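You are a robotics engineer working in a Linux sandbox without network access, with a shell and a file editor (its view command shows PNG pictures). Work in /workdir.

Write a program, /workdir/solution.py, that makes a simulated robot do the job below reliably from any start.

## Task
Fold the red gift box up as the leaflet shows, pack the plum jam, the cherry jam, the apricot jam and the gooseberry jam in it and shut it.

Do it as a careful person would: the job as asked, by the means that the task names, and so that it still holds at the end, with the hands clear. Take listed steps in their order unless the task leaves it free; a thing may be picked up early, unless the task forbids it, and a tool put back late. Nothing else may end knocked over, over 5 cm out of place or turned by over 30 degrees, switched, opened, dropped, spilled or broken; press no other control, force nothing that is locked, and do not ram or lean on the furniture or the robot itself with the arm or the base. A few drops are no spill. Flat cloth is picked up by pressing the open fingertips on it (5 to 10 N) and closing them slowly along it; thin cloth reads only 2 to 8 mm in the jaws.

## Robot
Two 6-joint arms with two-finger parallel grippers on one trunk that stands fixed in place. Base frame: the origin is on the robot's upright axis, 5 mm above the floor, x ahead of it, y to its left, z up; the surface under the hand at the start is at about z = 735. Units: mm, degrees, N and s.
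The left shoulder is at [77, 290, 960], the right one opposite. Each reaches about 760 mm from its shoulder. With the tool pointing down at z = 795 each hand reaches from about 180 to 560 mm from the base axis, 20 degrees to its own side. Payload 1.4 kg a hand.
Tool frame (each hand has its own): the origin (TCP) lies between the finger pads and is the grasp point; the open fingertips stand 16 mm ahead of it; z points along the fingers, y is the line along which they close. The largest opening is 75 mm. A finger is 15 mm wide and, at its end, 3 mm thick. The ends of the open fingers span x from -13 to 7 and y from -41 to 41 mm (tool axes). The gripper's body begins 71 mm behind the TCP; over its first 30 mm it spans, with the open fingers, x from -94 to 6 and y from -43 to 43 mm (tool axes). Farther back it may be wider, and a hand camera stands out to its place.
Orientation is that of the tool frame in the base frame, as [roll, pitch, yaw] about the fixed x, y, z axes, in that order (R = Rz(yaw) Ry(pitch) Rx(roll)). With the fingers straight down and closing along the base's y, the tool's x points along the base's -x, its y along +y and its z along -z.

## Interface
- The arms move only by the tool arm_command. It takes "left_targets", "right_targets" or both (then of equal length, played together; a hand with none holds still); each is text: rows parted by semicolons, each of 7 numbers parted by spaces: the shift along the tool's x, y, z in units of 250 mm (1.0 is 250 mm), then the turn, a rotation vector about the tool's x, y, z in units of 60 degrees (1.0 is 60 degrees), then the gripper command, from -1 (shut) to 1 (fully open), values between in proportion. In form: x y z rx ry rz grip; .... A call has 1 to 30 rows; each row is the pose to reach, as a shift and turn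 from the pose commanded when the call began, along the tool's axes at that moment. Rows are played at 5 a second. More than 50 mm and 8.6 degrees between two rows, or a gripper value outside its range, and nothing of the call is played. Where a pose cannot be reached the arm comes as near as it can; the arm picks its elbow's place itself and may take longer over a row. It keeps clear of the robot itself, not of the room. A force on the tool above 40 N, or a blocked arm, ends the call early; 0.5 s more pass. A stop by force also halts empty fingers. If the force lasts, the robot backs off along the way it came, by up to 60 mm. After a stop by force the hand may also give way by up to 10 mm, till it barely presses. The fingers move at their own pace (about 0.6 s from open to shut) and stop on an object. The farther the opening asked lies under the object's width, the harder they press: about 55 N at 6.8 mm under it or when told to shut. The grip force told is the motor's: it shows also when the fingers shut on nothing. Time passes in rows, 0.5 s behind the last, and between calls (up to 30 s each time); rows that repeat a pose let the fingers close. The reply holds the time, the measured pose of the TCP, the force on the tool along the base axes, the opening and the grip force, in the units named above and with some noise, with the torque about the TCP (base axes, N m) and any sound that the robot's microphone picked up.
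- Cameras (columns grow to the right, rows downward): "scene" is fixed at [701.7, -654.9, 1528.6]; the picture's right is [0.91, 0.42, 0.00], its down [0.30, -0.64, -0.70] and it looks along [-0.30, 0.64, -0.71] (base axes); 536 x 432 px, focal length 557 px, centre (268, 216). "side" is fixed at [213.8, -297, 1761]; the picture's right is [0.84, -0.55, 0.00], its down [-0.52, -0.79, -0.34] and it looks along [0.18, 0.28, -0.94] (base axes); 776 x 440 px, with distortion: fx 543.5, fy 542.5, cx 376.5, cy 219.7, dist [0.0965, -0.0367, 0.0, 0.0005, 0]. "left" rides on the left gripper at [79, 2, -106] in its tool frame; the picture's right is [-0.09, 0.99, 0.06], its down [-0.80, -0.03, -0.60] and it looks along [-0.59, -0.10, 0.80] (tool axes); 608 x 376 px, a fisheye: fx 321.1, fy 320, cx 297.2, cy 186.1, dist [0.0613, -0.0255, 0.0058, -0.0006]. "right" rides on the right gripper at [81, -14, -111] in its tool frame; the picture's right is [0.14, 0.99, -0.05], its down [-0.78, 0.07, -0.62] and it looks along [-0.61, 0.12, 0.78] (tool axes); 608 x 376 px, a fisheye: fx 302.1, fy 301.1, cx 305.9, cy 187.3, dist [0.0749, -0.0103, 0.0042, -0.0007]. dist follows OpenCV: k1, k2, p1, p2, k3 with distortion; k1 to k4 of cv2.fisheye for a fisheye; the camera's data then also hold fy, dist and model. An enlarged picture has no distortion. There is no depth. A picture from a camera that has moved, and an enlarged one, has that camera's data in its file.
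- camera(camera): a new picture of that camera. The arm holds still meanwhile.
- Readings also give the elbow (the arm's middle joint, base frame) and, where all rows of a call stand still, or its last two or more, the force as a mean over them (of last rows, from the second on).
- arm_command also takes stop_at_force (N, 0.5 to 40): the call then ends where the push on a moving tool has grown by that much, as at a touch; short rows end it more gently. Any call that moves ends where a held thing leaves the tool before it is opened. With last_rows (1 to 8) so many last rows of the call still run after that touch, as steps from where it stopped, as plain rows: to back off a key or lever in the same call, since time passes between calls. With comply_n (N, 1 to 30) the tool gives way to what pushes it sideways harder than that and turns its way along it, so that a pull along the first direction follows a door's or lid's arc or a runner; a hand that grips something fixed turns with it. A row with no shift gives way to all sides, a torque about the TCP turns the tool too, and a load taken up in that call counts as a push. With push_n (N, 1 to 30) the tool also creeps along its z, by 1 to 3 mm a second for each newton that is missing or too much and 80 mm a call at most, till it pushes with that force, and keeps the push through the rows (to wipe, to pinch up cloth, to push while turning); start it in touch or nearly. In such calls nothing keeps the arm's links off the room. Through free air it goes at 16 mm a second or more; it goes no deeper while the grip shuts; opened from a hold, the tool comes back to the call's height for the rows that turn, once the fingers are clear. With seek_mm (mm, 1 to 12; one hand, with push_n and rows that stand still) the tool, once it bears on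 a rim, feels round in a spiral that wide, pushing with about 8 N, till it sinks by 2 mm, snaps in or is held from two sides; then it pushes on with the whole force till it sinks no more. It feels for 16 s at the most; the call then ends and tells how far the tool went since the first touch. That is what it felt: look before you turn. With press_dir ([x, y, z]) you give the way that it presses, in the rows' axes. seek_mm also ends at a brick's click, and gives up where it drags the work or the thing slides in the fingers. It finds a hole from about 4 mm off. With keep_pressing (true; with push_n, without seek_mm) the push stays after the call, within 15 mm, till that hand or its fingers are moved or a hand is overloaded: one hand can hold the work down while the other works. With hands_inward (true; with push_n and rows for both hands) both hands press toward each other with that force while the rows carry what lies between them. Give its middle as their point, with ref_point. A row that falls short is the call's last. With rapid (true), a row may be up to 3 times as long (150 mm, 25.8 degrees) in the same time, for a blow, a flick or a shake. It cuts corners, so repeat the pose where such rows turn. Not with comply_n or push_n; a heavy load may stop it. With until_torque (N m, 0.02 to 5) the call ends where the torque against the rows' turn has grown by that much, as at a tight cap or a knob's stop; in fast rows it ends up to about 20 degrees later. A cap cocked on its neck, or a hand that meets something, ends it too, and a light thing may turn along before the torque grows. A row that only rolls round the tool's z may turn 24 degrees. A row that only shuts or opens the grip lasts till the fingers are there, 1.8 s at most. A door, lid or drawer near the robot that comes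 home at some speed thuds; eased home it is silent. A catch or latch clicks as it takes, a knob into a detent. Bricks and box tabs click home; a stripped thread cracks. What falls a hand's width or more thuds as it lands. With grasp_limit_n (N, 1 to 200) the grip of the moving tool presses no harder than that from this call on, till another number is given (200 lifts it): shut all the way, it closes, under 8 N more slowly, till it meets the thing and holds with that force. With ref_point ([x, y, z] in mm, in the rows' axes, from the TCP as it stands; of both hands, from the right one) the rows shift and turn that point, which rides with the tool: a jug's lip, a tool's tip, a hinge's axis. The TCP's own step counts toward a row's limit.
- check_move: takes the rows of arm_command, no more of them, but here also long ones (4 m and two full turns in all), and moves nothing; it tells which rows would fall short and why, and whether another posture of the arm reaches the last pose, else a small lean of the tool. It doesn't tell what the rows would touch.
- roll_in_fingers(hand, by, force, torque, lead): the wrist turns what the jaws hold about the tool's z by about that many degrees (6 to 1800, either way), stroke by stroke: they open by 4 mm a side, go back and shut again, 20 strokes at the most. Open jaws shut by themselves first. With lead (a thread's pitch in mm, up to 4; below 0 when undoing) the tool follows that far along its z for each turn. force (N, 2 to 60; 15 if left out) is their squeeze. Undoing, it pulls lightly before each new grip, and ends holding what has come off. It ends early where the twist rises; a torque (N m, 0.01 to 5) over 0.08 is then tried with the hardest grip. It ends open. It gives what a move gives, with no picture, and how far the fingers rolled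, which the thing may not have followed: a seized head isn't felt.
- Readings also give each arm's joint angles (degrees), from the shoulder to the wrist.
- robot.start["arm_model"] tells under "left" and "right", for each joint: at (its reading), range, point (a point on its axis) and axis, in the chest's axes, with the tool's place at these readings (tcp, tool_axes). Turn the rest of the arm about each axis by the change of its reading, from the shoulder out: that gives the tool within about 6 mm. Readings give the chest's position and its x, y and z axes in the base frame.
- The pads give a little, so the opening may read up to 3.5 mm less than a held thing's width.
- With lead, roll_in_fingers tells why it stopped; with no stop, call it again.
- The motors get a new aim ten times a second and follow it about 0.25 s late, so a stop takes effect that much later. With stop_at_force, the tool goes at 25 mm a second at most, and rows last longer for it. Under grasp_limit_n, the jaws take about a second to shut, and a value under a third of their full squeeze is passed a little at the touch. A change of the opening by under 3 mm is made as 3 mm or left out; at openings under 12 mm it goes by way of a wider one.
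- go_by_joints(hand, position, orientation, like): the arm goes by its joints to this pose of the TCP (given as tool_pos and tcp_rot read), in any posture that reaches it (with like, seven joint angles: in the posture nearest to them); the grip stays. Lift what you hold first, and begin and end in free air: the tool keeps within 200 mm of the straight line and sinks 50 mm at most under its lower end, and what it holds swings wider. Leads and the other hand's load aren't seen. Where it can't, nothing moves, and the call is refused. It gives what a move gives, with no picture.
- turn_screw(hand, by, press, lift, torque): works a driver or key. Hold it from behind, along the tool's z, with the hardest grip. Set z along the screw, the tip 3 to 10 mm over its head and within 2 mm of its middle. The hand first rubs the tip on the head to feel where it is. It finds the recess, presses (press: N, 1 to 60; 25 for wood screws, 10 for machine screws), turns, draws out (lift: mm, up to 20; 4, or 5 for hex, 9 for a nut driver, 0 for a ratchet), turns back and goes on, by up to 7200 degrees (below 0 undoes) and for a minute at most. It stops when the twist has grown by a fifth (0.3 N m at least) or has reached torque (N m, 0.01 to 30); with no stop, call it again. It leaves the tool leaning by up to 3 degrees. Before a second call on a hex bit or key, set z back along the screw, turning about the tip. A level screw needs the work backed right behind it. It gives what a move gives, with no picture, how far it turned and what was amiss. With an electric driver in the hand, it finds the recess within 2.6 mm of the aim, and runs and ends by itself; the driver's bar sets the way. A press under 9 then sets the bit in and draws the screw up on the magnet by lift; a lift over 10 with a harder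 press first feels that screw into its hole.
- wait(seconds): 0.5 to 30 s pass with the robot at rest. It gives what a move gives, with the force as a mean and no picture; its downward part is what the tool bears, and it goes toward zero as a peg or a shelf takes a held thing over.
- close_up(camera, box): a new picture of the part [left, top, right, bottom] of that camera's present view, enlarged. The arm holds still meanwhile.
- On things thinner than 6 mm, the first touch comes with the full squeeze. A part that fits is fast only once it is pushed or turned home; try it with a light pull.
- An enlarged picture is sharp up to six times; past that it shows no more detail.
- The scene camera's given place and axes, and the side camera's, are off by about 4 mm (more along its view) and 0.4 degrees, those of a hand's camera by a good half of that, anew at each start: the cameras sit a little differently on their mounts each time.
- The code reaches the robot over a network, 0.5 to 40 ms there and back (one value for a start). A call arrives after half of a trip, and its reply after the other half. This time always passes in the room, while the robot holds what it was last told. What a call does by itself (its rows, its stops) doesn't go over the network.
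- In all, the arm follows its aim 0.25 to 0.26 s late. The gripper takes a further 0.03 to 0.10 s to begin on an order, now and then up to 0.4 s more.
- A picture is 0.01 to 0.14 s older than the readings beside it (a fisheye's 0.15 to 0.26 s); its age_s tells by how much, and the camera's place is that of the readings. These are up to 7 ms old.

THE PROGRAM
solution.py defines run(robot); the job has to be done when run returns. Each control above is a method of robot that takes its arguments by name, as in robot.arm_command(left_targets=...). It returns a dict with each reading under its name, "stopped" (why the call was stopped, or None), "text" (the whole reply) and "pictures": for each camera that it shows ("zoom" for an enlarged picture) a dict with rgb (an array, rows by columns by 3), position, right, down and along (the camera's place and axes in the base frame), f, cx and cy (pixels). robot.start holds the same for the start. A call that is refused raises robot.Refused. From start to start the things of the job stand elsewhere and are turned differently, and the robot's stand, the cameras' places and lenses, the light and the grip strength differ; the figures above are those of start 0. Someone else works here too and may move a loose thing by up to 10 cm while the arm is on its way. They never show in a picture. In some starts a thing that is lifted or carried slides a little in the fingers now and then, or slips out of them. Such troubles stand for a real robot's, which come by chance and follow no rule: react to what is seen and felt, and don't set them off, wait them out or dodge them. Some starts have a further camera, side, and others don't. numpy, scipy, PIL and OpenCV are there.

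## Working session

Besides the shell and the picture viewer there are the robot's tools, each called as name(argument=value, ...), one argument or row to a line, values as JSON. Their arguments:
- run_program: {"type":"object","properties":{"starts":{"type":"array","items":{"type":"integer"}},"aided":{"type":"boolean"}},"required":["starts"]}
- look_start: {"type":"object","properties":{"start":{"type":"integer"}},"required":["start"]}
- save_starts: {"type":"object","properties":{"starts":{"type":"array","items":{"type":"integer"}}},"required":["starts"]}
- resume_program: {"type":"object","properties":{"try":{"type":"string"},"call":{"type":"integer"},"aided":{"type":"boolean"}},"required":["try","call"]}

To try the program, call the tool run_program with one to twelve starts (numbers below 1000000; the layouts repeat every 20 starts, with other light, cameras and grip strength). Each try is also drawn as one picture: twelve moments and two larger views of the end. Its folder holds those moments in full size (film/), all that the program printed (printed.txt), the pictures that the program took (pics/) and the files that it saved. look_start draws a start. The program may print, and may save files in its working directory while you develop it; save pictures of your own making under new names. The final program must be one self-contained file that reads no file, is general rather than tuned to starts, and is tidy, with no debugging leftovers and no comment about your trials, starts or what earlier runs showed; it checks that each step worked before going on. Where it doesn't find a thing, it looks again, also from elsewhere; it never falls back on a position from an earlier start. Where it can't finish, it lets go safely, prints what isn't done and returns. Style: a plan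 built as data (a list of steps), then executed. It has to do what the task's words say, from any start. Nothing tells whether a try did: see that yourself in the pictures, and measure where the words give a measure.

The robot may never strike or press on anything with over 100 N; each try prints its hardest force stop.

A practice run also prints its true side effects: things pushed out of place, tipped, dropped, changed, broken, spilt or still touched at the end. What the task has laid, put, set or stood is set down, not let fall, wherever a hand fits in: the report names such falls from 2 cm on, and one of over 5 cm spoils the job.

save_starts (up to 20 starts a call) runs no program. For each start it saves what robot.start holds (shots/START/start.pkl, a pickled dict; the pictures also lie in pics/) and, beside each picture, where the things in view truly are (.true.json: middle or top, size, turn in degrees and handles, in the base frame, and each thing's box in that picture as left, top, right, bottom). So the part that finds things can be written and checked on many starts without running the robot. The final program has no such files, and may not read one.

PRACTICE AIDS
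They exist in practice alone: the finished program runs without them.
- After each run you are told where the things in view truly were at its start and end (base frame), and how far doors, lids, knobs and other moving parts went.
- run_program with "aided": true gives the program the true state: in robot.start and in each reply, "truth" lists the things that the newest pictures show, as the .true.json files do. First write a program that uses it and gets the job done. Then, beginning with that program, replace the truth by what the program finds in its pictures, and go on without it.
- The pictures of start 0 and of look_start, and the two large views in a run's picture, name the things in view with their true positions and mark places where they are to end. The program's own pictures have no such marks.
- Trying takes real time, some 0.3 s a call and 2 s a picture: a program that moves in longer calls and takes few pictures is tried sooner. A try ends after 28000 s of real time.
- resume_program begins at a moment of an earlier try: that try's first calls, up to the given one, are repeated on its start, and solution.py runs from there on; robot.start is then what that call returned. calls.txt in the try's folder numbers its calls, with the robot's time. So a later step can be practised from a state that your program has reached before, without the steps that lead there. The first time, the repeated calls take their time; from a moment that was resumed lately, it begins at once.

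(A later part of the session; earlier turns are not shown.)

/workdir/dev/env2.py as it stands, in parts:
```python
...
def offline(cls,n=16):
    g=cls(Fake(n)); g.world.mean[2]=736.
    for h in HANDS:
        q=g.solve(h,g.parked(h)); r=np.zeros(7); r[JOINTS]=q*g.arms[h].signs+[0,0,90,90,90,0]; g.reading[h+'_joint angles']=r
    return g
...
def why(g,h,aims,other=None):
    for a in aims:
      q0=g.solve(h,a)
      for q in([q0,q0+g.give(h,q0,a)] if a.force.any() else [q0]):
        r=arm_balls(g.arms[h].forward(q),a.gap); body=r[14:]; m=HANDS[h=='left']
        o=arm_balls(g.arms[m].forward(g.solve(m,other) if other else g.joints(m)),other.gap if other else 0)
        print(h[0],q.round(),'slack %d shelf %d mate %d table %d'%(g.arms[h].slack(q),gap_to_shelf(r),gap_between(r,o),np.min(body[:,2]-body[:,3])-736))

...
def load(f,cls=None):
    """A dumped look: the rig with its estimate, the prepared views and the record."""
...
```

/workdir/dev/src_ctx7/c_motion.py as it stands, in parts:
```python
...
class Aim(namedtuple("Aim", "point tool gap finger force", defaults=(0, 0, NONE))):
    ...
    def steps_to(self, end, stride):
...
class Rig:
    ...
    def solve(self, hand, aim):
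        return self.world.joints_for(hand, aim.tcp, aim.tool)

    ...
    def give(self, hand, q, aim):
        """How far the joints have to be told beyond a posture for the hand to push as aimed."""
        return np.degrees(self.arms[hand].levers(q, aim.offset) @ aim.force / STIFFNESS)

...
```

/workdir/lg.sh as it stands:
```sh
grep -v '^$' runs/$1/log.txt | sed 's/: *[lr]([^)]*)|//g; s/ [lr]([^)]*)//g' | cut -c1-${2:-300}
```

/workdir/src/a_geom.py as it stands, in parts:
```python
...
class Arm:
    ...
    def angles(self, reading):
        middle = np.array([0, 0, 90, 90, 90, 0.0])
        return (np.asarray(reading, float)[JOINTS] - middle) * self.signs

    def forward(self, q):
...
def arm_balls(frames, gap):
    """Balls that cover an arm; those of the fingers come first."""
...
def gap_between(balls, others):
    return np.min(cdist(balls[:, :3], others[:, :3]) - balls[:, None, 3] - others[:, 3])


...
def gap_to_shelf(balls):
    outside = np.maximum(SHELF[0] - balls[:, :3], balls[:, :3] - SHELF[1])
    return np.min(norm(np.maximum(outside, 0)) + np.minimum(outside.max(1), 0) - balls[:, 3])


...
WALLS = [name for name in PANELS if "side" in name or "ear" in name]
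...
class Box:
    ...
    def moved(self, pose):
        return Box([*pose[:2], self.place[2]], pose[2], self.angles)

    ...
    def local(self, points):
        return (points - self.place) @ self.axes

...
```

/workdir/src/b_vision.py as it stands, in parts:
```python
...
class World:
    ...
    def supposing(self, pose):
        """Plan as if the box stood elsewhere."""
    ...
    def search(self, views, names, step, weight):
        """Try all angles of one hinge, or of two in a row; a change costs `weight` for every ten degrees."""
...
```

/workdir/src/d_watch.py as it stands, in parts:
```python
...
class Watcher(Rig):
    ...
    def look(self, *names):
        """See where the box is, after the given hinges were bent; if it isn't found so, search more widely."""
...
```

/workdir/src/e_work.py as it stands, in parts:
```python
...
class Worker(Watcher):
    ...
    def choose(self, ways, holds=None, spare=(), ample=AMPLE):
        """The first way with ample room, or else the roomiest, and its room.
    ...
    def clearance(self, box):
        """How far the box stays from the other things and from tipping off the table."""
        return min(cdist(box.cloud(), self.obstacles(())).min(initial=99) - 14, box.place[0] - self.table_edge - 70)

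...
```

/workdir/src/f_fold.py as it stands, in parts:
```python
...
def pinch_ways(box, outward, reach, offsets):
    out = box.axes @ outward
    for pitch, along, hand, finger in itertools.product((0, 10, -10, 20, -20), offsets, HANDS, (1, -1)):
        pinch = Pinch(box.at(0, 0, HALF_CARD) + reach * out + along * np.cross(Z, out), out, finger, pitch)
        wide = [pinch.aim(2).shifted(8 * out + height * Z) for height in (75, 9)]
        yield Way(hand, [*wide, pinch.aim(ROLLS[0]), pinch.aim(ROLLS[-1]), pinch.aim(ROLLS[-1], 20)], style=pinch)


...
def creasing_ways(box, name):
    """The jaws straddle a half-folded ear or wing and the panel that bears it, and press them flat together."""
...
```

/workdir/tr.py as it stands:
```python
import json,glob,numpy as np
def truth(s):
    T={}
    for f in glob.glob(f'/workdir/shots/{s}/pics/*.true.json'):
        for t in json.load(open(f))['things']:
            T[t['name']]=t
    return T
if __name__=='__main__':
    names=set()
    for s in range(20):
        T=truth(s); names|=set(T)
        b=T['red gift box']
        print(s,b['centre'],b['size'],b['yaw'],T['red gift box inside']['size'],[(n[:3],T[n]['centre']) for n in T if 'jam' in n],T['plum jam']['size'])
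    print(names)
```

run_program(
  starts=[9,2,0,7,11,17],
  aided=true,
)

```text
start 9: the simulator could not run this start; take another

start 2: the program ran to its end; ended at 2638 s after 1494 calls; force stops 1, the hardest at 40 N; side effects: none; picture: runs/072_start2/film.png
truly, at the start (base frame, mm): red gift box middle [430.0, -27.0, 746.0], turned 171.0 degrees; plum jam middle [665.0, 123.0, 774.0], turned -128.0 degrees; red gift box inside top [430.0, -28.0, 748.0], turned 171.0 degrees; cherry jam middle [643.0, 38.0, 774.0], turned 130.0 degrees; apricot jam middle [658.0, -33.0, 774.0], turned -27.0 degrees; gooseberry jam middle [662.0, -141.0, 774.0], turned 88.0 degrees; red gift box right back ear middle [299.0, -109.0, 746.0], turned to 0.0 degrees (shut 90.0, open 0.0); red gift box right lid wing middle [293.0, -210.0, 746.0], turned to 0.0 degrees (shut 90.0, open 0.0); red gift box right front ear middle [331.0, 93.0, 746.0], turned to -0.0 degrees (shut 90.0, open 0.0); red gift box back wall middle [414.0, -128.0, 746.0], turned to -0.0 degrees (shut 90.0, open 0.0); red gift box lid middle [399.0, -224.0, 746.0], turned to 0.0 degrees (shut 90.0, open 0.0); red gift box right side middle [314.0, -9.0, 746.0], turned to 0.0 degrees (shut 90.0, open 0.0); red gift box inner wall middle [455.0, 131.0, 746.0], turned to -0.0 degrees (shut 90.0, open 0.0); red gift box wall top middle [451.0, 103.0, 746.0], turned to -0.0 degrees (shut 90.0, open 0.0); red gift box front wall middle [446.0, 74.0, 746.0], turned to -0.0 degrees (shut 90.0, open 0.0); red gift box lid flap middle [385.0, -315.0, 746.0], turned to 0.0 degrees (shut 90.0, open 0.0)
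truly, at the end (base frame, mm): red gift box middle [369.0, -19.0, 746.0], turned 175.0 degrees; plum jam middle [331.0, -43.0, 769.0], turned 126.0 degrees; red gift box inside top [369.0, -21.0, 748.0], turned 175.0 degrees; cherry jam middle [392.0, -49.0, 769.0], turned 124.0 degrees; apricot jam middle [330.0, 4.0, 769.0], turned 132.0 degrees; gooseberry jam middle [401.0, 0.0, 769.0], turned -171.0 degrees; red gift box back wall middle [363.0, -97.0, 772.0], turned to 87.5 degrees (shut 90.0, open 0.0); red gift box right back ear middle [300.0, -88.0, 772.0], turned to 89.5 degrees (shut 90.0, open 0.0); red gift box left back ear middle [426.0, -98.0, 772.0], turned to 89.5 degrees (shut 90.0, open 0.0); red gift box right front ear middle [313.0, 59.0, 772.0], turned to 89.6 degrees (shut 90.0, open 0.0); red gift box wall top middle [375.0, 54.0, 797.0], turned to 87.5 degrees (shut 90.0, open 0.0); red gift box front wall middle [375.0, 57.0, 772.0], turned to 89.4 degrees (shut 90.0, open 0.0); red gift box inner wall middle [375.0, 50.0, 772.0], turned to 91.7 degrees (shut 90.0, open 0.0); red gift box lid flap middle [374.0, 46.0, 777.0], turned to 87.6 degrees (shut 90.0, open 0.0); red gift box lid middle [369.0, -27.0, 798.0], turned to 92.1 degrees (shut 90.0, open 0.0)
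truly, parts that move: red gift box right back ear turns from 90 (shut) to 0 (open) degrees: 0 at the start, -4.4 to 172 on the way, 89.5 at the end; red gift box right lid wing turns from 90 (shut) to 0 (open) degrees: 0 at the start, 0 to 172 on the way, 98.2 at the end; red gift box right front ear turns from 90 (shut) to 0 (open) degrees: -0 at the start, -4.4 to 138.4 on the way, 89.6 at the end; red gift box back wall turns from 90 (shut) to 0 (open) degrees: -0 at the start, -0.5 to 90.8 on the way, 87.5 at the end; red gift box lid turns from 90 (shut) to 0 (open) degrees: 0 at the start, -0.2 to 92.1 on the way, 92.1 at the end; red gift box right side turns from 90 (shut) to 0 (open) degrees: 0 at the start, 0 to 136.7 on the way, 89.2 at the end; red gift box inner wall turns from 90 (shut) to 0 (open) degrees: -0 at the start, -0 to 122.3 on the way, 91.7 at the end; red gift box wall top turns from 90 (shut) to 0 (open) degrees: -0 at the start, -0.2 to 90 on the way, 87.5 at the end
True 19:42:50 1839s []

start 0: the program ran to its end; ended at 1411 s after 802 calls; force stops 0; side effects: none; picture: runs/072_start0/film.png
truly, at the start (base frame, mm): red gift box middle [324.0, 86.0, 736.0], turned 172.0 degrees; plum jam middle [549.0, 5.0, 762.0], turned -7.0 degrees; red gift box inside top [324.0, 85.0, 738.0], turned 172.0 degrees; cherry jam middle [508.0, -134.0, 762.0], turned -163.0 degrees; apricot jam middle [525.0, -67.0, 762.0], turned -78.0 degrees; gooseberry jam middle [574.0, 80.0, 762.0], turned -99.0 degrees; red gift box front wall middle [339.0, 187.0, 736.0], turned to -0.0 degrees (shut 90.0, open 0.0); red gift box wall top middle [343.0, 216.0, 736.0], turned to -0.0 degrees (shut 90.0, open 0.0); red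 gift box right side middle [208.0, 103.0, 736.0], turned to 0.0 degrees (shut 90.0, open 0.0); red gift box right front ear middle [223.0, 205.0, 736.0], turned to -0.0 degrees (shut 90.0, open 0.0); red gift box inner wall middle [347.0, 244.0, 736.0], turned to -0.0 degrees (shut 90.0, open 0.0); red gift box left side middle [440.0, 69.0, 736.0], turned to 0.0 degrees (shut 90.0, open 0.0); red gift box back wall middle [309.0, -15.0, 736.0], turned to -0.0 degrees (shut 90.0, open 0.0); red gift box left front ear middle [455.0, 170.0, 736.0], turned to -0.0 degrees (shut 90.0, open 0.0); red gift box right back ear middle [193.0, 3.0, 736.0], turned to 0.0 degrees (shut 90.0, open 0.0); red gift box left back ear middle [425.0, -32.0, 736.0], turned to 0.0 degrees (shut 90.0, open 0.0)
truly, at the end (base frame, mm): red gift box middle [369.0, -17.0, 736.0], turned 168.0 degrees; plum jam middle [549.0, 5.0, 762.0], turned -7.0 degrees; red gift box inside top [368.0, -18.0, 738.0], turned 168.0 degrees; cherry jam middle [508.0, -134.0, 762.0], turned -163.0 degrees; apricot jam middle [525.0, -67.0, 762.0], turned -78.0 degrees; gooseberry jam middle [574.0, 80.0, 762.0], turned -99.0 degrees; red gift box lid flap middle [309.0, -302.0, 736.0], turned to 0.0 degrees (shut 90.0, open 0.0); red gift box lid middle [328.0, -212.0, 736.0], turned to -0.0 degrees (shut 90.0, open 0.0); red gift box left lid wing middle [432.0, -237.0, 736.0], turned to 0.1 degrees (shut 90.0, open 0.0); red gift box right lid wing middle [223.0, -193.0, 736.0], turned to 0.1 degrees (shut 90.0, open 0.0); red gift box inner wall middle [401.0, 140.0, 737.0], turned to -0.1 degrees (shut 90.0, open 0.0); red gift box back wall middle [348.0, -117.0, 736.0], turned to 0.0 degrees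 (shut 90.0, open 0.0); red gift box left back ear middle [417.0, -106.0, 764.0], turned to 80.5 degrees (shut 90.0, open 0.0); red gift box wall top middle [396.0, 112.0, 736.0], turned to 0.8 degrees (shut 90.0, open 0.0); red gift box right back ear middle [288.0, -78.0, 765.0], turned to 83.0 degrees (shut 90.0, open 0.0); red gift box right front ear middle [321.0, 73.0, 765.0], turned to 80.7 degrees (shut 90.0, open 0.0)
truly, parts that move: red gift box front wall turns from 90 (shut) to 0 (open) degrees: -0 at the start, -1.1 to 0.4 on the way, -0 at the end; red gift box wall top turns from 90 (shut) to 0 (open) degrees: -0 at the start, -0.2 to 10.8 on the way, 0.8 at the end; red gift box right side turns from 90 (shut) to 0 (open) degrees: 0 at the start, 0 to 141.7 on the way, 83.7 at the end; red gift box right front ear turns from 90 (shut) to 0 (open) degrees: -0 at the start, -10.6 to 136.8 on the way, 80.7 at the end; red gift box inner wall turns from 90 (shut) to 0 (open) degrees: -0 at the start, -0.5 to 11.7 on the way, -0.1 at the end; red gift box left side turns from 90 (shut) to 0 (open) degrees: 0 at the start, 0 to 141.2 on the way, 84.4 at the end; red gift box back wall turns from 90 (shut) to 0 (open) degrees: -0 at the start, -1.2 to 0.3 on the way, 0 at the end; red gift box left front ear turns from 90 (shut) to 0 (open) degrees: -0 at the start, -13.7 to 141.1 on the way, 83.4 at the end
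False 19:29:53 1062s ['FAILED 8 raise the front wall\n']

start 7: the program ran to its end; ended at 2406 s after 1329 calls; force stops 0; side effects: none; picture: runs/072_start7/film.png
truly, at the start (base frame, mm): red gift box middle [341.0, 108.0, 750.0], turned 157.0 degrees; plum jam middle [568.0, 149.0, 778.0], turned 52.0 degrees; red gift box inside top [340.0, 106.0, 752.0], turned 157.0 degrees; cherry jam middle [556.0, -110.0, 778.0], turned 21.0 degrees; apricot jam middle [545.0, 11.0, 778.0], turned -94.0 degrees; gooseberry jam middle [556.0, 64.0, 778.0], turned 26.0 degrees; red gift box front wall middle [381.0, 202.0, 750.0], turned to -0.0 degrees (shut 90.0, open 0.0); red gift box left lid wing middle [359.0, -120.0, 750.0], turned to 0.0 degrees (shut 90.0, open 0.0); red gift box wall top middle [392.0, 228.0, 750.0], turned to -0.0 degrees (shut 90.0, open 0.0); red gift box lid middle [262.0, -76.0, 750.0], turned to -0.0 degrees (shut 90.0, open 0.0); red gift box inner wall middle [403.0, 254.0, 750.0], turned to -0.0 degrees (shut 90.0, open 0.0); red gift box right front ear middle [273.0, 248.0, 750.0], turned to -0.0 degrees (shut 90.0, open 0.0); red gift box lid flap middle [226.0, -161.0, 750.0], turned to 0.0 degrees (shut 90.0, open 0.0); red gift box right side middle [233.0, 154.0, 750.0], turned to 0.0 degrees (shut 90.0, open 0.0); red gift box left back ear middle [408.0, -32.0, 750.0], turned to 0.0 degrees (shut 90.0, open 0.0); red gift box back wall middle [300.0, 14.0, 750.0], turned to -0.0 degrees (shut 90.0, open 0.0)
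truly, at the end (base frame, mm): red gift box middle [373.0, -10.0, 750.0], turned 172.0 degrees; plum jam middle [568.0, 149.0, 778.0], turned 52.0 degrees; red gift box inside top [373.0, -11.0, 752.0], turned 172.0 degrees; cherry jam middle [556.0, -110.0, 778.0], turned 21.0 degrees; apricot jam middle [545.0, 11.0, 778.0], turned -94.0 degrees; gooseberry jam middle [556.0, 64.0, 778.0], turned 26.0 degrees; red gift box lid flap middle [345.0, -205.0, 925.0], turned to 9.1 degrees (shut 90.0, open 0.0); red gift box lid middle [351.0, -161.0, 844.0], turned to 20.1 degrees (shut 90.0, open 0.0); red gift box right lid wing middle [261.0, -133.0, 856.0], turned to 71.0 degrees (shut 90.0, open 0.0); red gift box left lid wing middle [437.0, -158.0, 856.0], turned to 98.1 degrees (shut 90.0, open 0.0); red gift box back wall middle [359.0, -105.0, 766.0], turned to 39.0 degrees (shut 90.0, open 0.0); red gift box right front ear middle [322.0, 72.0, 776.0], turned to 89.6 degrees (shut 90.0, open 0.0); red gift box right back ear middle [300.0, -69.0, 776.0], turned to 98.7 degrees (shut 90.0, open 0.0); red gift box left back ear middle [426.0, -87.0, 776.0], turned to 98.6 degrees (shut 90.0, open 0.0); red gift box wall top middle [384.0, 63.0, 801.0], turned to 87.8 degrees (shut 90.0, open 0.0); red gift box front wall middle [384.0, 67.0, 776.0], turned to 89.4 degrees (shut 90.0, open 0.0)
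truly, parts that move: red gift box front wall turns from 90 (shut) to 0 (open) degrees: -0 at the start, -1.5 to 91 on the way, 89.4 at the end; red gift box left lid wing turns from 90 (shut) to 0 (open) degrees: 0 at the start, 0 to 172 on the way, 98.1 at the end; red gift box wall top turns from 90 (shut) to 0 (open) degrees: -0 at the start, -0.3 to 88.9 on the way, 87.8 at the end; red gift box lid turns from 90 (shut) to 0 (open) degrees: -0 at the start, -0.1 to 48.1 on the way, 20.1 at the end; red gift box inner wall turns from 90 (shut) to 0 (open) degrees: -0 at the start, -0.2 to 122.6 on the way, 91.4 at the end; red gift box right front ear turns from 90 (shut) to 0 (open) degrees: -0 at the start, -16.1 to 136.8 on the way, 89.6 at the end; red gift box lid flap turns from 90 (shut) to 0 (open) degrees: 0 at the start, 0 to 54 on the way, 9.1 at the end; red gift box right side turns from 90 (shut) to 0 (open) degrees: 0 at the start, 0 to 142 on the way, 89.5 at the end
False 19:40:42 1709s ['FAILED 14 fold the right wing in\n']

start 11: the program ran to its end; ended at 1126 s after 585 calls; force stops 0; side effects: none; picture: runs/072_start11/film.png
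truly, at the start (base frame, mm): red gift box middle [284.0, -33.0, 735.0], turned -166.0 degrees; plum jam middle [500.0, -18.0, 762.0], turned 23.0 degrees; red gift box inside top [284.0, -34.0, 736.0], turned -166.0 degrees; cherry jam middle [505.0, -108.0, 762.0], turned -53.0 degrees; apricot jam middle [508.0, 47.0, 762.0], turned 50.0 degrees; gooseberry jam middle [491.0, 129.0, 762.0], turned -149.0 degrees; red gift box lid middle [333.0, -226.0, 735.0], turned to 0.0 degrees (shut 90.0, open 0.0); red gift box back wall middle [309.0, -132.0, 735.0], turned to -0.0 degrees (shut 90.0, open 0.0); red gift box left lid wing middle [437.0, -202.0, 735.0], turned to 0.0 degrees (shut 90.0, open 0.0); red gift box left back ear middle [422.0, -102.0, 735.0], turned to 0.0 degrees (shut 90.0, open 0.0); red gift box lid flap middle [356.0, -315.0, 735.0], turned to 0.0 degrees (shut 90.0, open 0.0); red gift box inner wall middle [244.0, 122.0, 735.0], turned to -0.0 degrees (shut 90.0, open 0.0); red gift box right lid wing middle [231.0, -255.0, 735.0], turned to 0.0 degrees (shut 90.0, open 0.0); red gift box wall top middle [251.0, 94.0, 735.0], turned to -0.0 degrees (shut 90.0, open 0.0); red gift box right back ear middle [196.0, -160.0, 735.0], turned to 0.0 degrees (shut 90.0, open 0.0); red gift box left front ear middle [372.0, 96.0, 735.0], turned to -0.0 degrees (shut 90.0, open 0.0)
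truly, at the end (base frame, mm): red gift box middle [305.0, -26.0, 735.0], turned -179.0 degrees; plum jam middle [500.0, -18.0, 762.0], turned 23.0 degrees; red gift box inside top [305.0, -28.0, 736.0], turned -179.0 degrees; cherry jam middle [505.0, -108.0, 762.0], turned -53.0 degrees; apricot jam middle [508.0, 47.0, 762.0], turned 50.0 degrees; gooseberry jam middle [491.0, 129.0, 762.0], turned -149.0 degrees; red gift box lid flap middle [309.0, -318.0, 735.0], turned to 0.1 degrees (shut 90.0, open 0.0); red gift box lid middle [307.0, -226.0, 735.0], turned to -0.0 degrees (shut 90.0, open 0.0); red gift box right lid wing middle [201.0, -230.0, 735.0], turned to 0.1 degrees (shut 90.0, open 0.0); red gift box left lid wing middle [414.0, -227.0, 735.0], turned to 0.1 degrees (shut 90.0, open 0.0); red gift box inner wall middle [302.0, 133.0, 735.0], turned to -0.0 degrees (shut 90.0, open 0.0); red gift box back wall middle [306.0, -129.0, 735.0], turned to 0.0 degrees (shut 90.0, open 0.0); red gift box left back ear middle [400.0, -127.0, 760.0], turned to 0.9 degrees (shut 90.0, open 0.0); red gift box right back ear middle [189.0, -130.0, 735.0], turned to 0.1 degrees (shut 90.0, open 0.0); red gift box wall top middle [303.0, 105.0, 735.0], turned to -0.0 degrees (shut 90.0, open 0.0); red gift box left front ear middle [397.0, 77.0, 760.0], turned to 0.9 degrees (shut 90.0, open 0.0)
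truly, parts that move: red gift box lid turns from 90 (shut) to 0 (open) degrees: 0 at the start, -0.1 to 0 on the way, -0 at the end; red gift box back wall turns from 90 (shut) to 0 (open) degrees: -0 at the start, -0 to 0.1 on the way, 0 at the end; red gift box left lid wing turns from 90 (shut) to 0 (open) degrees: 0 at the start, 0 to 0.1 on the way, 0.1 at the end; red gift box left back ear turns from 90 (shut) to 0 (open) degrees: 0 at the start, -13 to 0.9 on the way, 0.9 at the end; red gift box lid flap turns from 90 (shut) to 0 (open) degrees: 0 at the start, 0 to 0.1 on the way, 0.1 at the end; red gift box inner wall turns from 90 (shut) to 0 (open) degrees: -0 at the start, -0 to -0 on the way, -0 at the end; red gift box right lid wing turns from 90 (shut) to 0 (open) degrees: 0 at the start, 0 to 0.1 on the way, 0.1 at the end; red gift box wall top turns from 90 (shut) to 0 (open) degrees: -0 at the start, -0 to -0 on the way, -0 at the end
False 19:27:54 942s ['FAILED 3 raise the right side\n']

start 17: the program ran to its end; ended at 1032 s after 645 calls; force stops 9, the hardest at 48 N; side effects: none; picture: runs/072_start17/film.png
truly, at the start (base frame, mm): red gift box middle [267.0, -5.0, 747.0], turned 175.0 degrees; plum jam middle [469.0, -108.0, 775.0], turned -30.0 degrees; red gift box inside top [267.0, -7.0, 749.0], turned 175.0 degrees; cherry jam middle [484.0, -193.0, 775.0], turned 9.0 degrees; apricot jam middle [485.0, -245.0, 775.0], turned 151.0 degrees; gooseberry jam middle [509.0, -343.0, 775.0], turned -170.0 degrees; red gift box left lid wing middle [356.0, -216.0, 747.0], turned to 0.0 degrees (shut 90.0, open 0.0); red gift box lid middle [250.0, -204.0, 747.0], turned to 0.0 degrees (shut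 90.0, open 0.0); red gift box lid flap middle [243.0, -296.0, 747.0], turned to 0.0 degrees (shut 90.0, open 0.0); red gift box back wall middle [258.0, -107.0, 747.0], turned to -0.0 degrees (shut 90.0, open 0.0); red gift box front wall middle [275.0, 97.0, 747.0], turned to -0.0 degrees (shut 90.0, open 0.0); red gift box left side middle [383.0, -15.0, 747.0], turned to 0.0 degrees (shut 90.0, open 0.0); red gift box right side middle [150.0, 4.0, 747.0], turned to 0.0 degrees (shut 90.0, open 0.0); red gift box wall top middle [277.0, 125.0, 747.0], turned to -0.0 degrees (shut 90.0, open 0.0); red gift box left back ear middle [375.0, -116.0, 747.0], turned to 0.0 degrees (shut 90.0, open 0.0); red gift box right back ear middle [142.0, -97.0, 747.0], turned to 0.0 degrees (shut 90.0, open 0.0)
truly, at the end (base frame, mm): red gift box middle [346.0, 23.0, 747.0], turned 162.0 degrees; plum jam middle [469.0, -108.0, 775.0], turned -30.0 degrees; red gift box inside top [346.0, 21.0, 749.0], turned 162.0 degrees; cherry jam middle [484.0, -193.0, 775.0], turned 9.0 degrees; apricot jam middle [485.0, -245.0, 775.0], turned 151.0 degrees; gooseberry jam middle [509.0, -343.0, 775.0], turned -170.0 degrees; red gift box lid flap middle [256.0, -255.0, 747.0], turned to 0.1 degrees (shut 90.0, open 0.0); red gift box left lid wing middle [385.0, -203.0, 747.0], turned to 0.0 degrees (shut 90.0, open 0.0); red gift box lid middle [285.0, -167.0, 747.0], turned to -0.0 degrees (shut 90.0, open 0.0); red gift box inner wall middle [395.0, 174.0, 747.0], turned to 0.0 degrees (shut 90.0, open 0.0); red gift box right front ear middle [266.0, 156.0, 747.0], turned to 0.1 degrees (shut 90.0, open 0.0); red gift box wall top middle [387.0, 147.0, 747.0], turned to 0.0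 degrees (shut 90.0, open 0.0); jam board middle [493.0, -210.0, 750.0], turned 102.0 degrees; red gift box right lid wing middle [182.0, -137.0, 747.0], turned to 0.1 degrees (shut 90.0, open 0.0); red gift box front wall middle [378.0, 120.0, 747.0], turned to 0.1 degrees (shut 90.0, open 0.0); red gift box left back ear middle [405.0, -104.0, 772.0], turned to -0.3 degrees (shut 90.0, open 0.0)
truly, parts that move: red gift box left lid wing turns from 90 (shut) to 0 (open) degrees: 0 at the start, 0 to 0 on the way, 0 at the end; red gift box lid turns from 90 (shut) to 0 (open) degrees: 0 at the start, -0.1 to 0 on the way, -0 at the end; red gift box lid flap turns from 90 (shut) to 0 (open) degrees: 0 at the start, 0 to 0.1 on the way, 0.1 at the end; red gift box back wall turns from 90 (shut) to 0 (open) degrees: -0 at the start, -0 to 0.1 on the way, 0 at the end; red gift box front wall turns from 90 (shut) to 0 (open) degrees: -0 at the start, -0 to 0.3 on the way, 0.1 at the end; red gift box left side turns from 90 (shut) to 0 (open) degrees: 0 at the start, 0 to 137.9 on the way, 81.5 at the end; red gift box right side turns from 90 (shut) to 0 (open) degrees: 0 at the start, 0 to 4.6 on the way, 0.6 at the end; red gift box wall top turns from 90 (shut) to 0 (open) degrees: -0 at the start, -0 to -0 on the way, 0 at the end
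False 19:25:31 769s ['FAILED 3 raise the right side\n']
```

```bash
cd /workdir; cat > lk.sh <<'E'
grep "^look" runs/$1/log.txt | sed -E 's/^look.* s ([01]\.)/\1/' | awk '{split($0,a,"p"); if(NF>2 || a[2]+0>2.5) printf "%d:%s| ",NR,$0} END {print NR}'
E
for s in 2 7 0 11 17; do echo "== $s"; sh lk.sh 072_start$s; done; sh lg.sh 072_start11 130 | sed -n '/== 3/,$p' | grep -v "^look" | uniq -c | head -12; sed -n '/== 3/,$p' runs/072_start17/log.txt | grep -v "^look\|^$" | cut -c1-330 | head -7
```

```text
== 2
11:0.98 p0.4/-0.2 inner+3 | 12:0.99 p0.6/0.0 LFE+5 | 13:0.98 p0.7/-0.1 LFE+8 | 14:0.98 p0.3/-0.1 LFE+10 | 15:0.97 p0.2/0.2 LFE+10 | 16:0.96 p0.6/-0.5 LFE+11 RBE-4 | 17:0.95 p0.3/0.3 LFE+14 RBE-4 | 18:0.94 p0.3/0.3 LFE+13 RBE-5 | 19:0.92 p0.4/-0.2 LFE+13 RBE-4 | 20:0.93 p0.2/-0.2 LFE+11 RBE-4 | 21:0.94 p0.3/-0.1 LBE-4 | 22:0.94 p0.1/-0.5 LBE-3 | 23:0.93 p0.4/-0.1 LBE-4 | 24:0.95 p0.7/-0.3 LBE-4 | 25:0.86 p0.3/-0.3 LBE-5 | 26:0.94 p0.5/-0.5 LBE-3 | 27:0.92 p0.1/0.3 LBE-3 | 28:0.93 p0.2/0.3 LW-3 | 29:0.93 p0.6/0.3 LBE-3 | 30:0.91 p0.3/0.4 LBE-4 | 31:0.91 p0.2/-0.5 LBE-4 | 41:0.86 p0.3/0.3 flap+26 RBE+4 RW-15 | 41
== 7
9:0.43 0.99 p0.6/-0.2 | 18:0.94 p1.1/0.1 inner+3 | 19:0.92 p1.2/0.2 inner+5 LFE-4 | 20:0.90 p0.5/-0.0 LFE-6 | 21:0.90 p1.1/-0.2 LFE-6 | 22:0.92 p0.2/0.1 LFE-7 | 24:0.92 p0.9/-0.2 LFE-5 | 25:0.94 p0.4/-0.0 LFE-11 | 26:0.89 p0.9/-0.4 LFE-13 | 27:0.94 p0.5/0.1 LBE-3 RBE-4 | 28:0.95 p0.5/-0.0 LBE-4 RBE-3 | 29:0.96 p0.8/0.3 LBE-5 | 30:0.95 p1.1/0.2 LBE-5 | 31:0.96 p1.1/0.2 LBE-4 | 32:0.93 p1.5/0.2 LBE-4 | 33:0.93 p1.4/0.2 LBE-5 | 34:0.94 p1.2/-0.3 LBE-5 | 35:0.93 p1.4/-0.3 LBE-4 | 36:0.93 p1.4/-0.4 LBE-4 | 37:0.92 p1.5/-0.4 LBE-4 | 38:0.90 p1.6/-0.2 LBE-4 | 39:0.90 p1.6/-0.2 LBE-4 | 40:0.90 p1.7/-0.2 LBE-5 | 41:0.91 p1.8/-0.2 LBE-4 | 41
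== 0
24
== 11
23
== 17
21
      1 == 3 raise the right side
     10 raise the right side: the arms have no room for it
      1 cpu 160 [ck 585 3]
      1 FAILED 3 raise the right side
== 3 raise the right side
slide [346.  25. -18.]: |: box=320,51,-11 l(4,-30,4 g70)|: box=331,38,-13 l(6,-29,4 g70)|: box=343,26,-15 l(7,-30,4 g70)|
-8:  l(-84,58,0 g66)|-6: box=342,26,-15 l(-90,58,-2 g52)|
-8: box=342,25,-15 l(-92,59,-2 g54)|raise the right side: the left arm stopped: stopped in row 1 (left hand): the force on the tool passed its limit at 48 N (the readings are from after the stop); the commanded pose is now the measured one
raise the right side: the left arm stopped: stopped in row 1 (left hand): the force on the tool passed its limit at 48 N (the readings are from after the stop); the commanded pose is now the measured one
raise the right side: the left arm stopped: stopped in row 1 (left hand): the force on the tool passed its limit at 46 N (the readings are from after the stop); the commanded pose is now the measured one
-8: box=335,25,-14 l(-81,60,-1 g63)|-6: box=338,22,-14 l(-84,60,-2 g58)|-4: RS=1 l(-85,59,-2 g57)|raise the right side: the left arm stopped: stopped in row 1 (left hand): the force on the tool passed its limit at 41 N (the readings are from after the stop); the commanded pose is now the measured one
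```

```bash
cd /workdir; sed -n '/== 8/,$p' runs/072_start0/log.txt | grep -v "^look\|^$" | sed -n '2,3p;9p' | cut -c1-500; sed -n '/== 14/,$p' runs/072_start7/log.txt | grep -v "^$" | sed -n '1,7p' | sed 's/ l([^)]*)//g' | cut -c1-520; grep "ck " runs/072_start0/log.txt | tail -2;  grep "ck " runs/072_start7/log.txt | tail -2; grep -o ".\{200\}stopped.\{30\}" runs/072_start2/log.txt; grep -h "^bias" runs/072*/log.txt
```

```text
-8: box=364,-44,-12 RBE=83 l(-8,120,-3 g64)|-6:  l(-7,121,-3 g62)|-4: top=1 l(-6,121,-2 g62)|0: top=2 inner=3 l(-5,120,-1 g62)|4: top=5 inner=5 l(-5,119,-1 g62)|8: top=7 inner=7 l(-5,118,-1 g62)|12: top=1 inner=0 l(-4,120,0 g36)|
-8: box=365,-39,-12 LS=84 l(-8,121,-4 g64)|-6:  l(-7,121,-3 g62)|-4:  l(-5,121,-2 g62)|0: top=3 inner=3 l(-5,120,-1 g62)|4: top=6 inner=5 l(-5,119,-1 g62)|8: top=7 inner=7 l(-4,118,-1 g61)|12: top=8 inner=9 l(-4,118,-1 g61)|16: top=0 inner=0 l(-4,118,-1 g49)|
cpu 15 [ck 802 8]
== 14 fold the right wing in
:  r(-112,-163,131 g74)|:  r(-111,-180,121 g74)|: back=37 r(-105,-176,123 g52)|: back=36 RW=8 r(-109,-174,123 g38)|: back=31 RW=35 r(-110,-165,128 g21)|: box=374,-13,-8 back=34 RW=82 r(-91,-148,139 g6)|: back=33 RW=89 r(-86,-148,139 g6)|: RW=98 r(-79,-149,139 g7)|
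look back=35 RW=54 s 0.93 p1.4/-0.4 LBE-4 
hed as far as the arm can: row 2 (row 2: the arm would meet the robot's body; short by 5.0 mm and 0.0 degrees)
fold the right wing in: the right arm stopped: out of reach
hed as far as the arm can: row 1 (row 1: the arm would meet the robot's body; short by 5.0 mm and 1.0 degrees)
look box=373,-10,-8 back=36 s 0.92 p1.5/-0.4 LBE-4 
cpu 1 [ck 593 7]
cpu 15 [ck 802 8]
cpu 7 [ck 1162 13]
cpu 15 [ck 1329 14]
6,25,0 g69)|-4: RS=5 r(-75,25,0 g69)|0: RS=11 r(-75,25,0 g68)|4: RS=17 r(-74,25,0 g68)|8: RS=22 r(-73,25,0 g67)|12: RS=28 r(-72,25,1 g66)|16: RS=34 r(-72,25,1 g66)|raise the right side: the right arm stopped: stopped in row 1 (right hand
bias [ 0.6  2.   0.9 -0.5]
bias [-0.3  1.   0.2  0.4]
bias [-1.  -0.4 -1.3  0.2]
bias [-1.4 -0.1 -0.3 -0. ]
bias [ 1.   2.  -0.6 -0.3]
bias [ 1.   2.3 -2.3  0.5]
```

```bash
cd /workdir; grep -h "^board" runs/072_start1[17]/log.txt; cat >> dev/env2.py <<'E'

def planner(f):
    """An offline rig in the state of a dumped look."""
    d=pickle.load(open(f,'rb')); s=int(re.search(r'start(\d+)',f)[1]); g=offline(Packer,s%20); g.world.mean=d.get('got',d['mean']).copy(); g.things,g.cargo,g.jars,g.jar_size=d['things'],d['cargo'],d['jars'],d['jar_size']
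    g.table_edge=pickle.load(open(glob.glob(f.rsplit('/',1)[0]+'/ck*.pkl')[0],'rb'))['g']['table_edge']; return g
def looks(r): return sorted(glob.glob(f'/workdir/runs/{r}/look*.pkl'))
E
cat > dev/an57.py <<'E'
exec(open('/workdir/dev/env2.py').read())
for r in ('072_start11','072_start17'):
    g=planner(looks(r)[-1]); b=g.world.box; print(r,b.pose,g.world['left foot'][:3],g.world['right foot'][:3],g.world['left joints'],g.world['right joints'])
    for yaw in (-18,-6,6):
        o=''
        for y in (-95,-55,-15,25,65,105):
            x=next((x for x in range(400,280,-4) if g.clearance(b.moved([x,y,yaw]))>-7),0)
            with g.world.supposing([x,y,yaw]) as bb: room,way=g.choose(pinch_ways(bb,-X,91.5-17.7,(0,25,-25,50,-50)),None,[w for w in WALLS if 'left' in w])
            o+='  y%d x%d %s'%(y,x,way and '%s%d p%d a%d'%(way.hand[0],room,way.style.pitch,bb.local(way.style.anchor)[1]))
        print(yaw,o)
g=planner(looks('072_start7')[-6]); b=g.world.box; room,way=g.choose(creasing_ways(b,'right wing'),firm_pins); print(b.pose,room,g.world['right foot'],g.world['right joints']); why(g,'right',way.aims,way.hold)
E
python3 dev/an57.py; sed -n '1190,1204p' runs/072_start7/calls.txt | tr '\n' ';'; grep -m2 -A3 "slide" runs/072_start11/log.txt | cut -c1-250;  grep -m2 -A1 "slide" runs/072_start7/log.txt | cut -c1-250
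```

```text
board [-161.2  -31.8] [160.8  30.8] [323.0, 59.0, 8.0]
board [-157.1  -34.9] [157.7  36. ] [312.0, 69.0, 8.0]
072_start11 [303.6 -25.2   0.8] [-2.5 -0.9 -1.6] [ 1.4 -1.6 -3.6] [-0.  -0.   0.1 -0.6  1.   1.7] [ 0.   0.3 -0.   0.2  1.   0.6]
-18   y-95 x340 r5 p10 a49  y-55 x336 l4 p20 a49  y-15 x332 l1 p20 a49  y25 x332 l1 p20 a49  y65 x332 l1 p20 a49  y105 x344 l10 p10 a49
-6   y-95 x360 l4 p10 a49  y-55 x356 None  y-15 x352 None  y25 x352 None  y65 x356 l1 p20 a50  y105 x360 l6 p20 a50
6   y-95 x376 r8 p0 a0  y-55 x372 r6 p0 a0  y-15 x364 l7 p10 a-50  y25 x344 None  y65 x352 None  y105 x336 None
072_start17 [345.   22.2 -18.2] [-15.    1.1  -0. ] [-2.7 -2.6 -4.4] [-0.3  0.1 -0.1 -3.8 -1.7  1.2] [ 0.2  0.  -0.1 -0.5  1.9  0. ]
-18   y-95 x312 None  y-55 x328 l2 p20 a49  y-15 x340 l10 p10 a49  y25 x356 l10 p0 a24  y65 x368 l14 p0 a0  y105 x368 l15 p0 a0
-6   y-95 x328 None  y-55 x328 None  y-15 x332 None  y25 x336 None  y65 x328 None  y105 x320 None
6   y-95 x316 None  y-55 x308 None  y-15 x304 None  y25 x292 None  y65 x284 None  y105 x0 None
[374.5  -9.7  -8.7] 7.177767379583161 [18.  -4.1 -1.9 -0.4 -0.3  0. ] [-0.   0.1  0.2  3.9  1.3 -1.2]
r [  4. -30.  47. -24.  33.  -5.] slack 22 shelf 45 mate 228 table 169
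r [-14. -26.  62. -55.  30. -26.] slack 22 shelf 32 mate 162 table 169
r [-10. -15.  55. -56.  31. -21.] slack 30 shelf 45 mate 152 table 169
r [ -6.  -1.  44. -56.  32. -16.] slack 41 shelf 45 mate 123 table 169
r [ -5.  -2.  43. -60.  31. -16.] slack 41 shelf 45 mate 117 table 169
r [ -4.  -0.  44. -56.  32. -14.] slack 40 shelf 45 mate 141 table 169
r [ -4.  -1.  44. -58.  32. -14.] slack 41 shelf 45 mate 137 table 169
1190 2122.5 s wait;1191 2122.5 s camera;1192 2124.9 s arm_command;1193 2126.4 s wait;1194 2126.4 s camera;1195 2129.6 s arm_command;1196 2132.3 s arm_command;1197 2133.9 s wait;1198 2133.9 s camera;1199 2136.6 s arm_command;1200 2142.7 s arm_command;1201 2144.3 s arm_command;1202 2146.4 s arm_command;1203 2148.7 s arm_command;1204 2149.7 s arm_command;slide [316. -55.   0.]: |:  r(-4,-211,1 g39)|: box=283,-34,13 r(-6,-213,2 g39)|: box=282,-34,13 r(-11,-215,2 g39)|: box=280,-35,12 r(-13,-215,2 g39)|
look box=276,-33,11 s 1.00 p0.2/-0.7 
slide [316. -55.   0.]: |: box=285,-40,10 l(2,-30,1 g70)|: box=295,-47,9 l(5,-31,1 g70)|: box=307,-54,7 l(8,-33,2 g70)|
look  s 1.00 p0.4/-0.3 
-8:  r(88,28,-1 g55)|-6: box=309,-53,7 LS=1 r(88,28,-2 g48)|-4: LS=3 r(87,28,-1 g48)|0: box=308,-53,7 LS=6 r(87,27,-2 g48)|4: LS=10 r(86,26,-2 g48)|8: LS=14 r(85,27,-2 g48)|12: LS=18 r(85,27,-2 g48)|16: box=305,-53,7 LS=2 r(99,25,4 g0)|
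look box=291,-56,8 s 1.00 p0.4/-0.5 
slide [361. -15.  -6.]: |: box=341,107,-22 r(7,-216,0 g40)|: box=344,104,-20 r(12,-216,0 g40)|: box=347,104,-18 r(22,-216,0 g40)|: box=349,103,-17 r(35,-213,0 g40)|
look box=352,104,-16 s 1.00 p0.5/0.3 
slide [361. -15.  -6.]: |: box=360,76,-16 l(1,-35,1 g70)|: box=363,42,-16 l(5,-40,1 g70)|: box=364,5,-15 l(9,-42,0 g70)|
look  s 0.98 p0.1/0.3 
```

```bash
cd /workdir; cat > dev/an58.py <<'E'
exec(open('/workdir/dev/env2.py').read())
def own(g,h,aims):
    o=[]
    for a in [s for p,q in zip(aims,aims[1:]) for s in [p]+p.steps_to(q,8)]:
        q=g.solve(h,a); f=g.arms[h].forward(q+g.give(h,q,a)); B=arm_balls(f,a.gap); col=np.array([[*g.arms[h].foot-z*Z,45] for z in(0,30,60)])
        o.append([gap_between(B[:22],col),gap_between(B[:22],B[-5:]),gap_to_shelf(B)])
    return np.array(o)
for r in ('072_start7','072_start2','071_start12','071_start6','071_start15'):
    L=looks(r); n=0
    for p,f in zip(L,L[1:]):
        d=pickle.load(open(f,'rb'))
        if d['names'][:1]==('right wing',) and n<2:
            n+=1; g=planner(p); b=g.world.box; room,way=g.choose((wing_ways if b.angles['right wing']<45 else creasing_ways)(b,'right wing'),firm_pins); o=own(g,'right',[*way.aims,*way.back]); print(r,b.pose,'%d %d'%(b.angles['back'],b.angles['lid']),o.min(0),o.argmin(0),o[:3].round().tolist() if r[-1]=='7' else '')
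E
python3 dev/an58.py; sed -n '/== 14/,$p' runs/072_start7/log.txt | grep -v "^$\|^look" | sed -n '3,12p' | cut -c1-120
```

```text
072_start7 [372.5  -7.7  -9.6] 37 21 [76.5 47.5 37.4] [ 0  0 15] [[77.0, 47.0, 45.0], [77.0, 48.0, 45.0], [78.0, 49.0, 45.0]]
072_start7 [374.5  -9.7  -8.7] 33 22 [19.  -7.3 32.6] [ 6  1 11] [[31.0, -7.0, 45.0], [28.0, -7.0, 45.0], [25.0, -7.0, 45.0]]
072_start2 [366.8 -15.   -4.7] 40 23 [92.4 64.8 45.1] [2 2 0] 
072_start2 [367.  -15.   -4.8] 39 26 [57.3 32.8 45.1] [11  0  0] 
071_start12 [363.2 -14.5 -11.7] 40 21 [65.7 38.1 25.2] [ 0  0 15] 
071_start12 [364.2 -16.5 -13.7] 40 19 [50.  24.7 18.7] [ 8  0 11] 
071_start6 [356.8  -9.6  -9.3] 41 21 [73.2 44.4 26.8] [ 0 38 15] 
071_start6 [356.8 -10.6 -10.3] 42 21 [54.8 35.2 22.8] [ 8  3 11] 
071_start15 [357.6 -10.9  -7.5] 44 22 [84.8 56.4 34.5] [ 1 38 15] 
071_start15 [357.6 -10.9  -7.5] 43 23 [64.4 42.3 31.6] [ 9 10 11] 
hed as far as the arm can: row 2 (row 2: the arm would meet the robot's body; short by 5.0 mm and 0.0 degrees)
fold the right wing in: the right arm stopped: out of reach
hed as far as the arm can: row 1 (row 1: the arm would meet the robot's body; short by 5.0 mm and 1.0 degrees)
:  r(-154,-168,127 g45)|: back=34 RW=70 r(-117,-166,128 g42)|: back=35 lid=19 RW=89 r(-46,-167,130 g38)|: back=40 lid=16
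:  r(-143,-165,131 g45)|: back=39 RW=76 r(-113,-162,131 g42)|: back=37 lid=21 RW=70 r(-43,-162,135 g36)|: back=40 lid=18
:  r(-142,-164,132 g45)|: RW=77 r(-113,-161,132 g42)|: back=38 lid=20 RW=70 r(-41,-161,137 g38)|: back=41 lid=17 flap=4 
:  r(-143,-163,133 g45)|: back=40 RW=75 r(-113,-159,134 g42)|: back=39 lid=20 RW=71 r(-42,-159,137 g38)|: back=40 lid=19
cpu 15 [ck 1329 14]
FAILED 14 fold the right wing in
```

```bash
cd /workdir; for r in 072_start2 072_start7 071_start12 071_start6 071_start15 070_start1 070_start17; do sed -n '/== 10/,/== 12/p;/== 13/,/== 15/p' runs/$r/log.txt | grep "g4[45])|.*g42" | sed -E 's/(box|back|lid|flap|front|top|inner|.S|.FE)=[^ ]* //g; s/: *//g; s/ r\(/(/g' | cut -c1-140 | sed "s/^/${r:9} /"; done
```

```text
2 r(74,-123,25 g45)|LBE=99(78,-97,26 g42)|LBE=146(75,-42,27 g39)|LBE=172(88,-40,28 g9)|
2 r(-86,-122,27 g45)|RBE=95(-81,-98,27 g42)|RBE=145(-81,-42,27 g39)|RBE=172(-91,-37,28 g9)|
2 r(122,-149,141 g45)|LW=80(101,-150,138 g42)|LW=127(62,-148,139 g37)|LW=172(55,-157,136 g7)|
2 r(-145,-154,139 g45)|RW=75(-114,-149,140 g42)|RW=80(-47,-148,141 g39)|RW=70(-42,-158,137 g2)|
2 r(-143,-152,140 g45)|RW=76(-114,-147,142 g42)|RW=128(-58,-147,143 g36)|RW=172(-52,-155,139 g8)|
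7 r(80,-127,26 g45)|LBE=94(80,-96,26 g42)|LBE=147(80,-42,26 g39)|LBE=172(90,-39,27 g9)|
7 r(-82,-124,26 g44)|RBE=93(-79,-97,26 g42)|RBE=145(-79,-41,25 g38)|RBE=172(-89,-35,27 g9)|
7 r(129,-161,134 g45)|LW=75(104,-159,134 g42)|LW=125(68,-161,132 g39)|LW=172(62,-168,129 g6)|
7 r(-154,-168,127 g45)|RW=70(-117,-166,128 g42)|RW=89(-46,-167,130 g38)|RW=70(-42,-176,124 g2)|
7 r(-143,-165,131 g45)|RW=76(-113,-162,131 g42)|RW=70(-43,-162,135 g36)|r(-43,-172,128 g2)|
7 r(-142,-164,132 g45)|RW=77(-113,-161,132 g42)|RW=70(-41,-161,137 g38)|r(-41,-172,128 g2)|
7 r(-143,-163,133 g45)|RW=75(-113,-159,134 g42)|RW=71(-42,-159,137 g38)|r(-40,-171,130 g2)|
12 r(81,-112,26 g45)|LBE=97(81,-94,27 g42)|LBE=146(80,-38,26 g39)|LBE=172(93,-38,26 g9)|
12 r(-80,-118,26 g45)|RBE=89(-76,-97,27 g42)|RBE=147(-77,-44,27 g39)|RBE=172(-87,-40,27 g8)|
12 r(-141,-163,136 g45)|RW=70(-113,-159,136 g42)|RW=124(-57,-159,137 g38)|RW=172(-50,-167,133 g8)|
6 r(79,-120,28 g45)|LBE=89(78,-96,28 g42)|LBE=148(79,-43,25 g39)|LBE=172(88,-44,26 g8)|
6 r(-85,-118,26 g45)|RBE=90(-81,-96,27 g42)|RBE=144(-81,-41,26 g39)|RBE=172(-91,-37,28 g9)|
6 r(124,-150,142 g45)|LW=79(101,-149,139 g42)|LW=126(68,-150,138 g39)|LW=172(67,-157,136 g5)|
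6 r(-147,-154,139 g45)|RW=71(-116,-149,140 g42)|RW=70(-46,-149,141 g38)|r(-45,-160,136 g2)|
6 r(-142,-150,141 g45)|RW=72(-116,-148,141 g42)|RW=74(-46,-146,145 g37)|RW=70(-44,-159,137 g2)|
6 r(-143,-150,142 g45)|RW=73(-115,-147,141 g42)|RW=70(-43,-147,144 g38)|r(-43,-158,139 g2)|
6 r(-144,-148,141 g45)|RW=73(-115,-145,142 g42)|RW=126(-58,-145,142 g37)|RW=172(-52,-153,139 g8)|
15 r(79,-124,25 g45)|LBE=91(78,-96,26 g42)|LBE=147(79,-45,26 g39)|LBE=172(89,-43,26 g8)|
15 r(-84,-116,25 g44)|RBE=91(-79,-94,25 g42)|RBE=143(-80,-42,26 g38)|RBE=172(-91,-36,27 g9)|
15 r(120,-141,145 g45)|LW=81(99,-139,142 g42)|LW=127(67,-141,142 g39)|LW=172(66,-148,141 g5)|
15 r(-145,-145,141 g45)|RW=72(-115,-140,142 g42)|RW=125(-64,-141,143 g37)|RW=126(-63,-144,142 g36)|
15 r(-138,-148,141 g45)|RW=75(-111,-145,141 g42)|RW=127(-60,-145,142 g36)|RW=172(-51,-152,139 g8)|
1 r(78,-121,27 g45)|LBE=88(77,-97,27 g42)|LBE=145(77,-44,27 g39)|LBE=172(89,-42,29 g8)|
1 RBE=82(-84,-120,28 g45)|RBE=85(-79,-98,28 g42)|RBE=141(-80,-44,28 g39)|RBE=172(-91,-41,30 g8)|
1 r(123,-150,144 g44)|LW=76(102,-149,143 g42)|LW=99(89,-146,143 g38)|LW=170(89,-155,139 g2)|
1 r(-143,-153,141 g45)|RW=72(-112,-149,142 g42)|RW=121(-74,-152,143 g39)|RW=172(-67,-159,140 g6)|
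17 r(76,-120,23 g45)|LBE=96(79,-97,25 g42)|LBE=146(76,-41,23 g39)|LBE=172(90,-43,23 g8)|
17 r(-83,-119,24 g45)|RBE=96(-79,-97,25 g42)|RBE=147(-80,-44,25 g39)|RBE=172(-91,-43,25 g8)|
```

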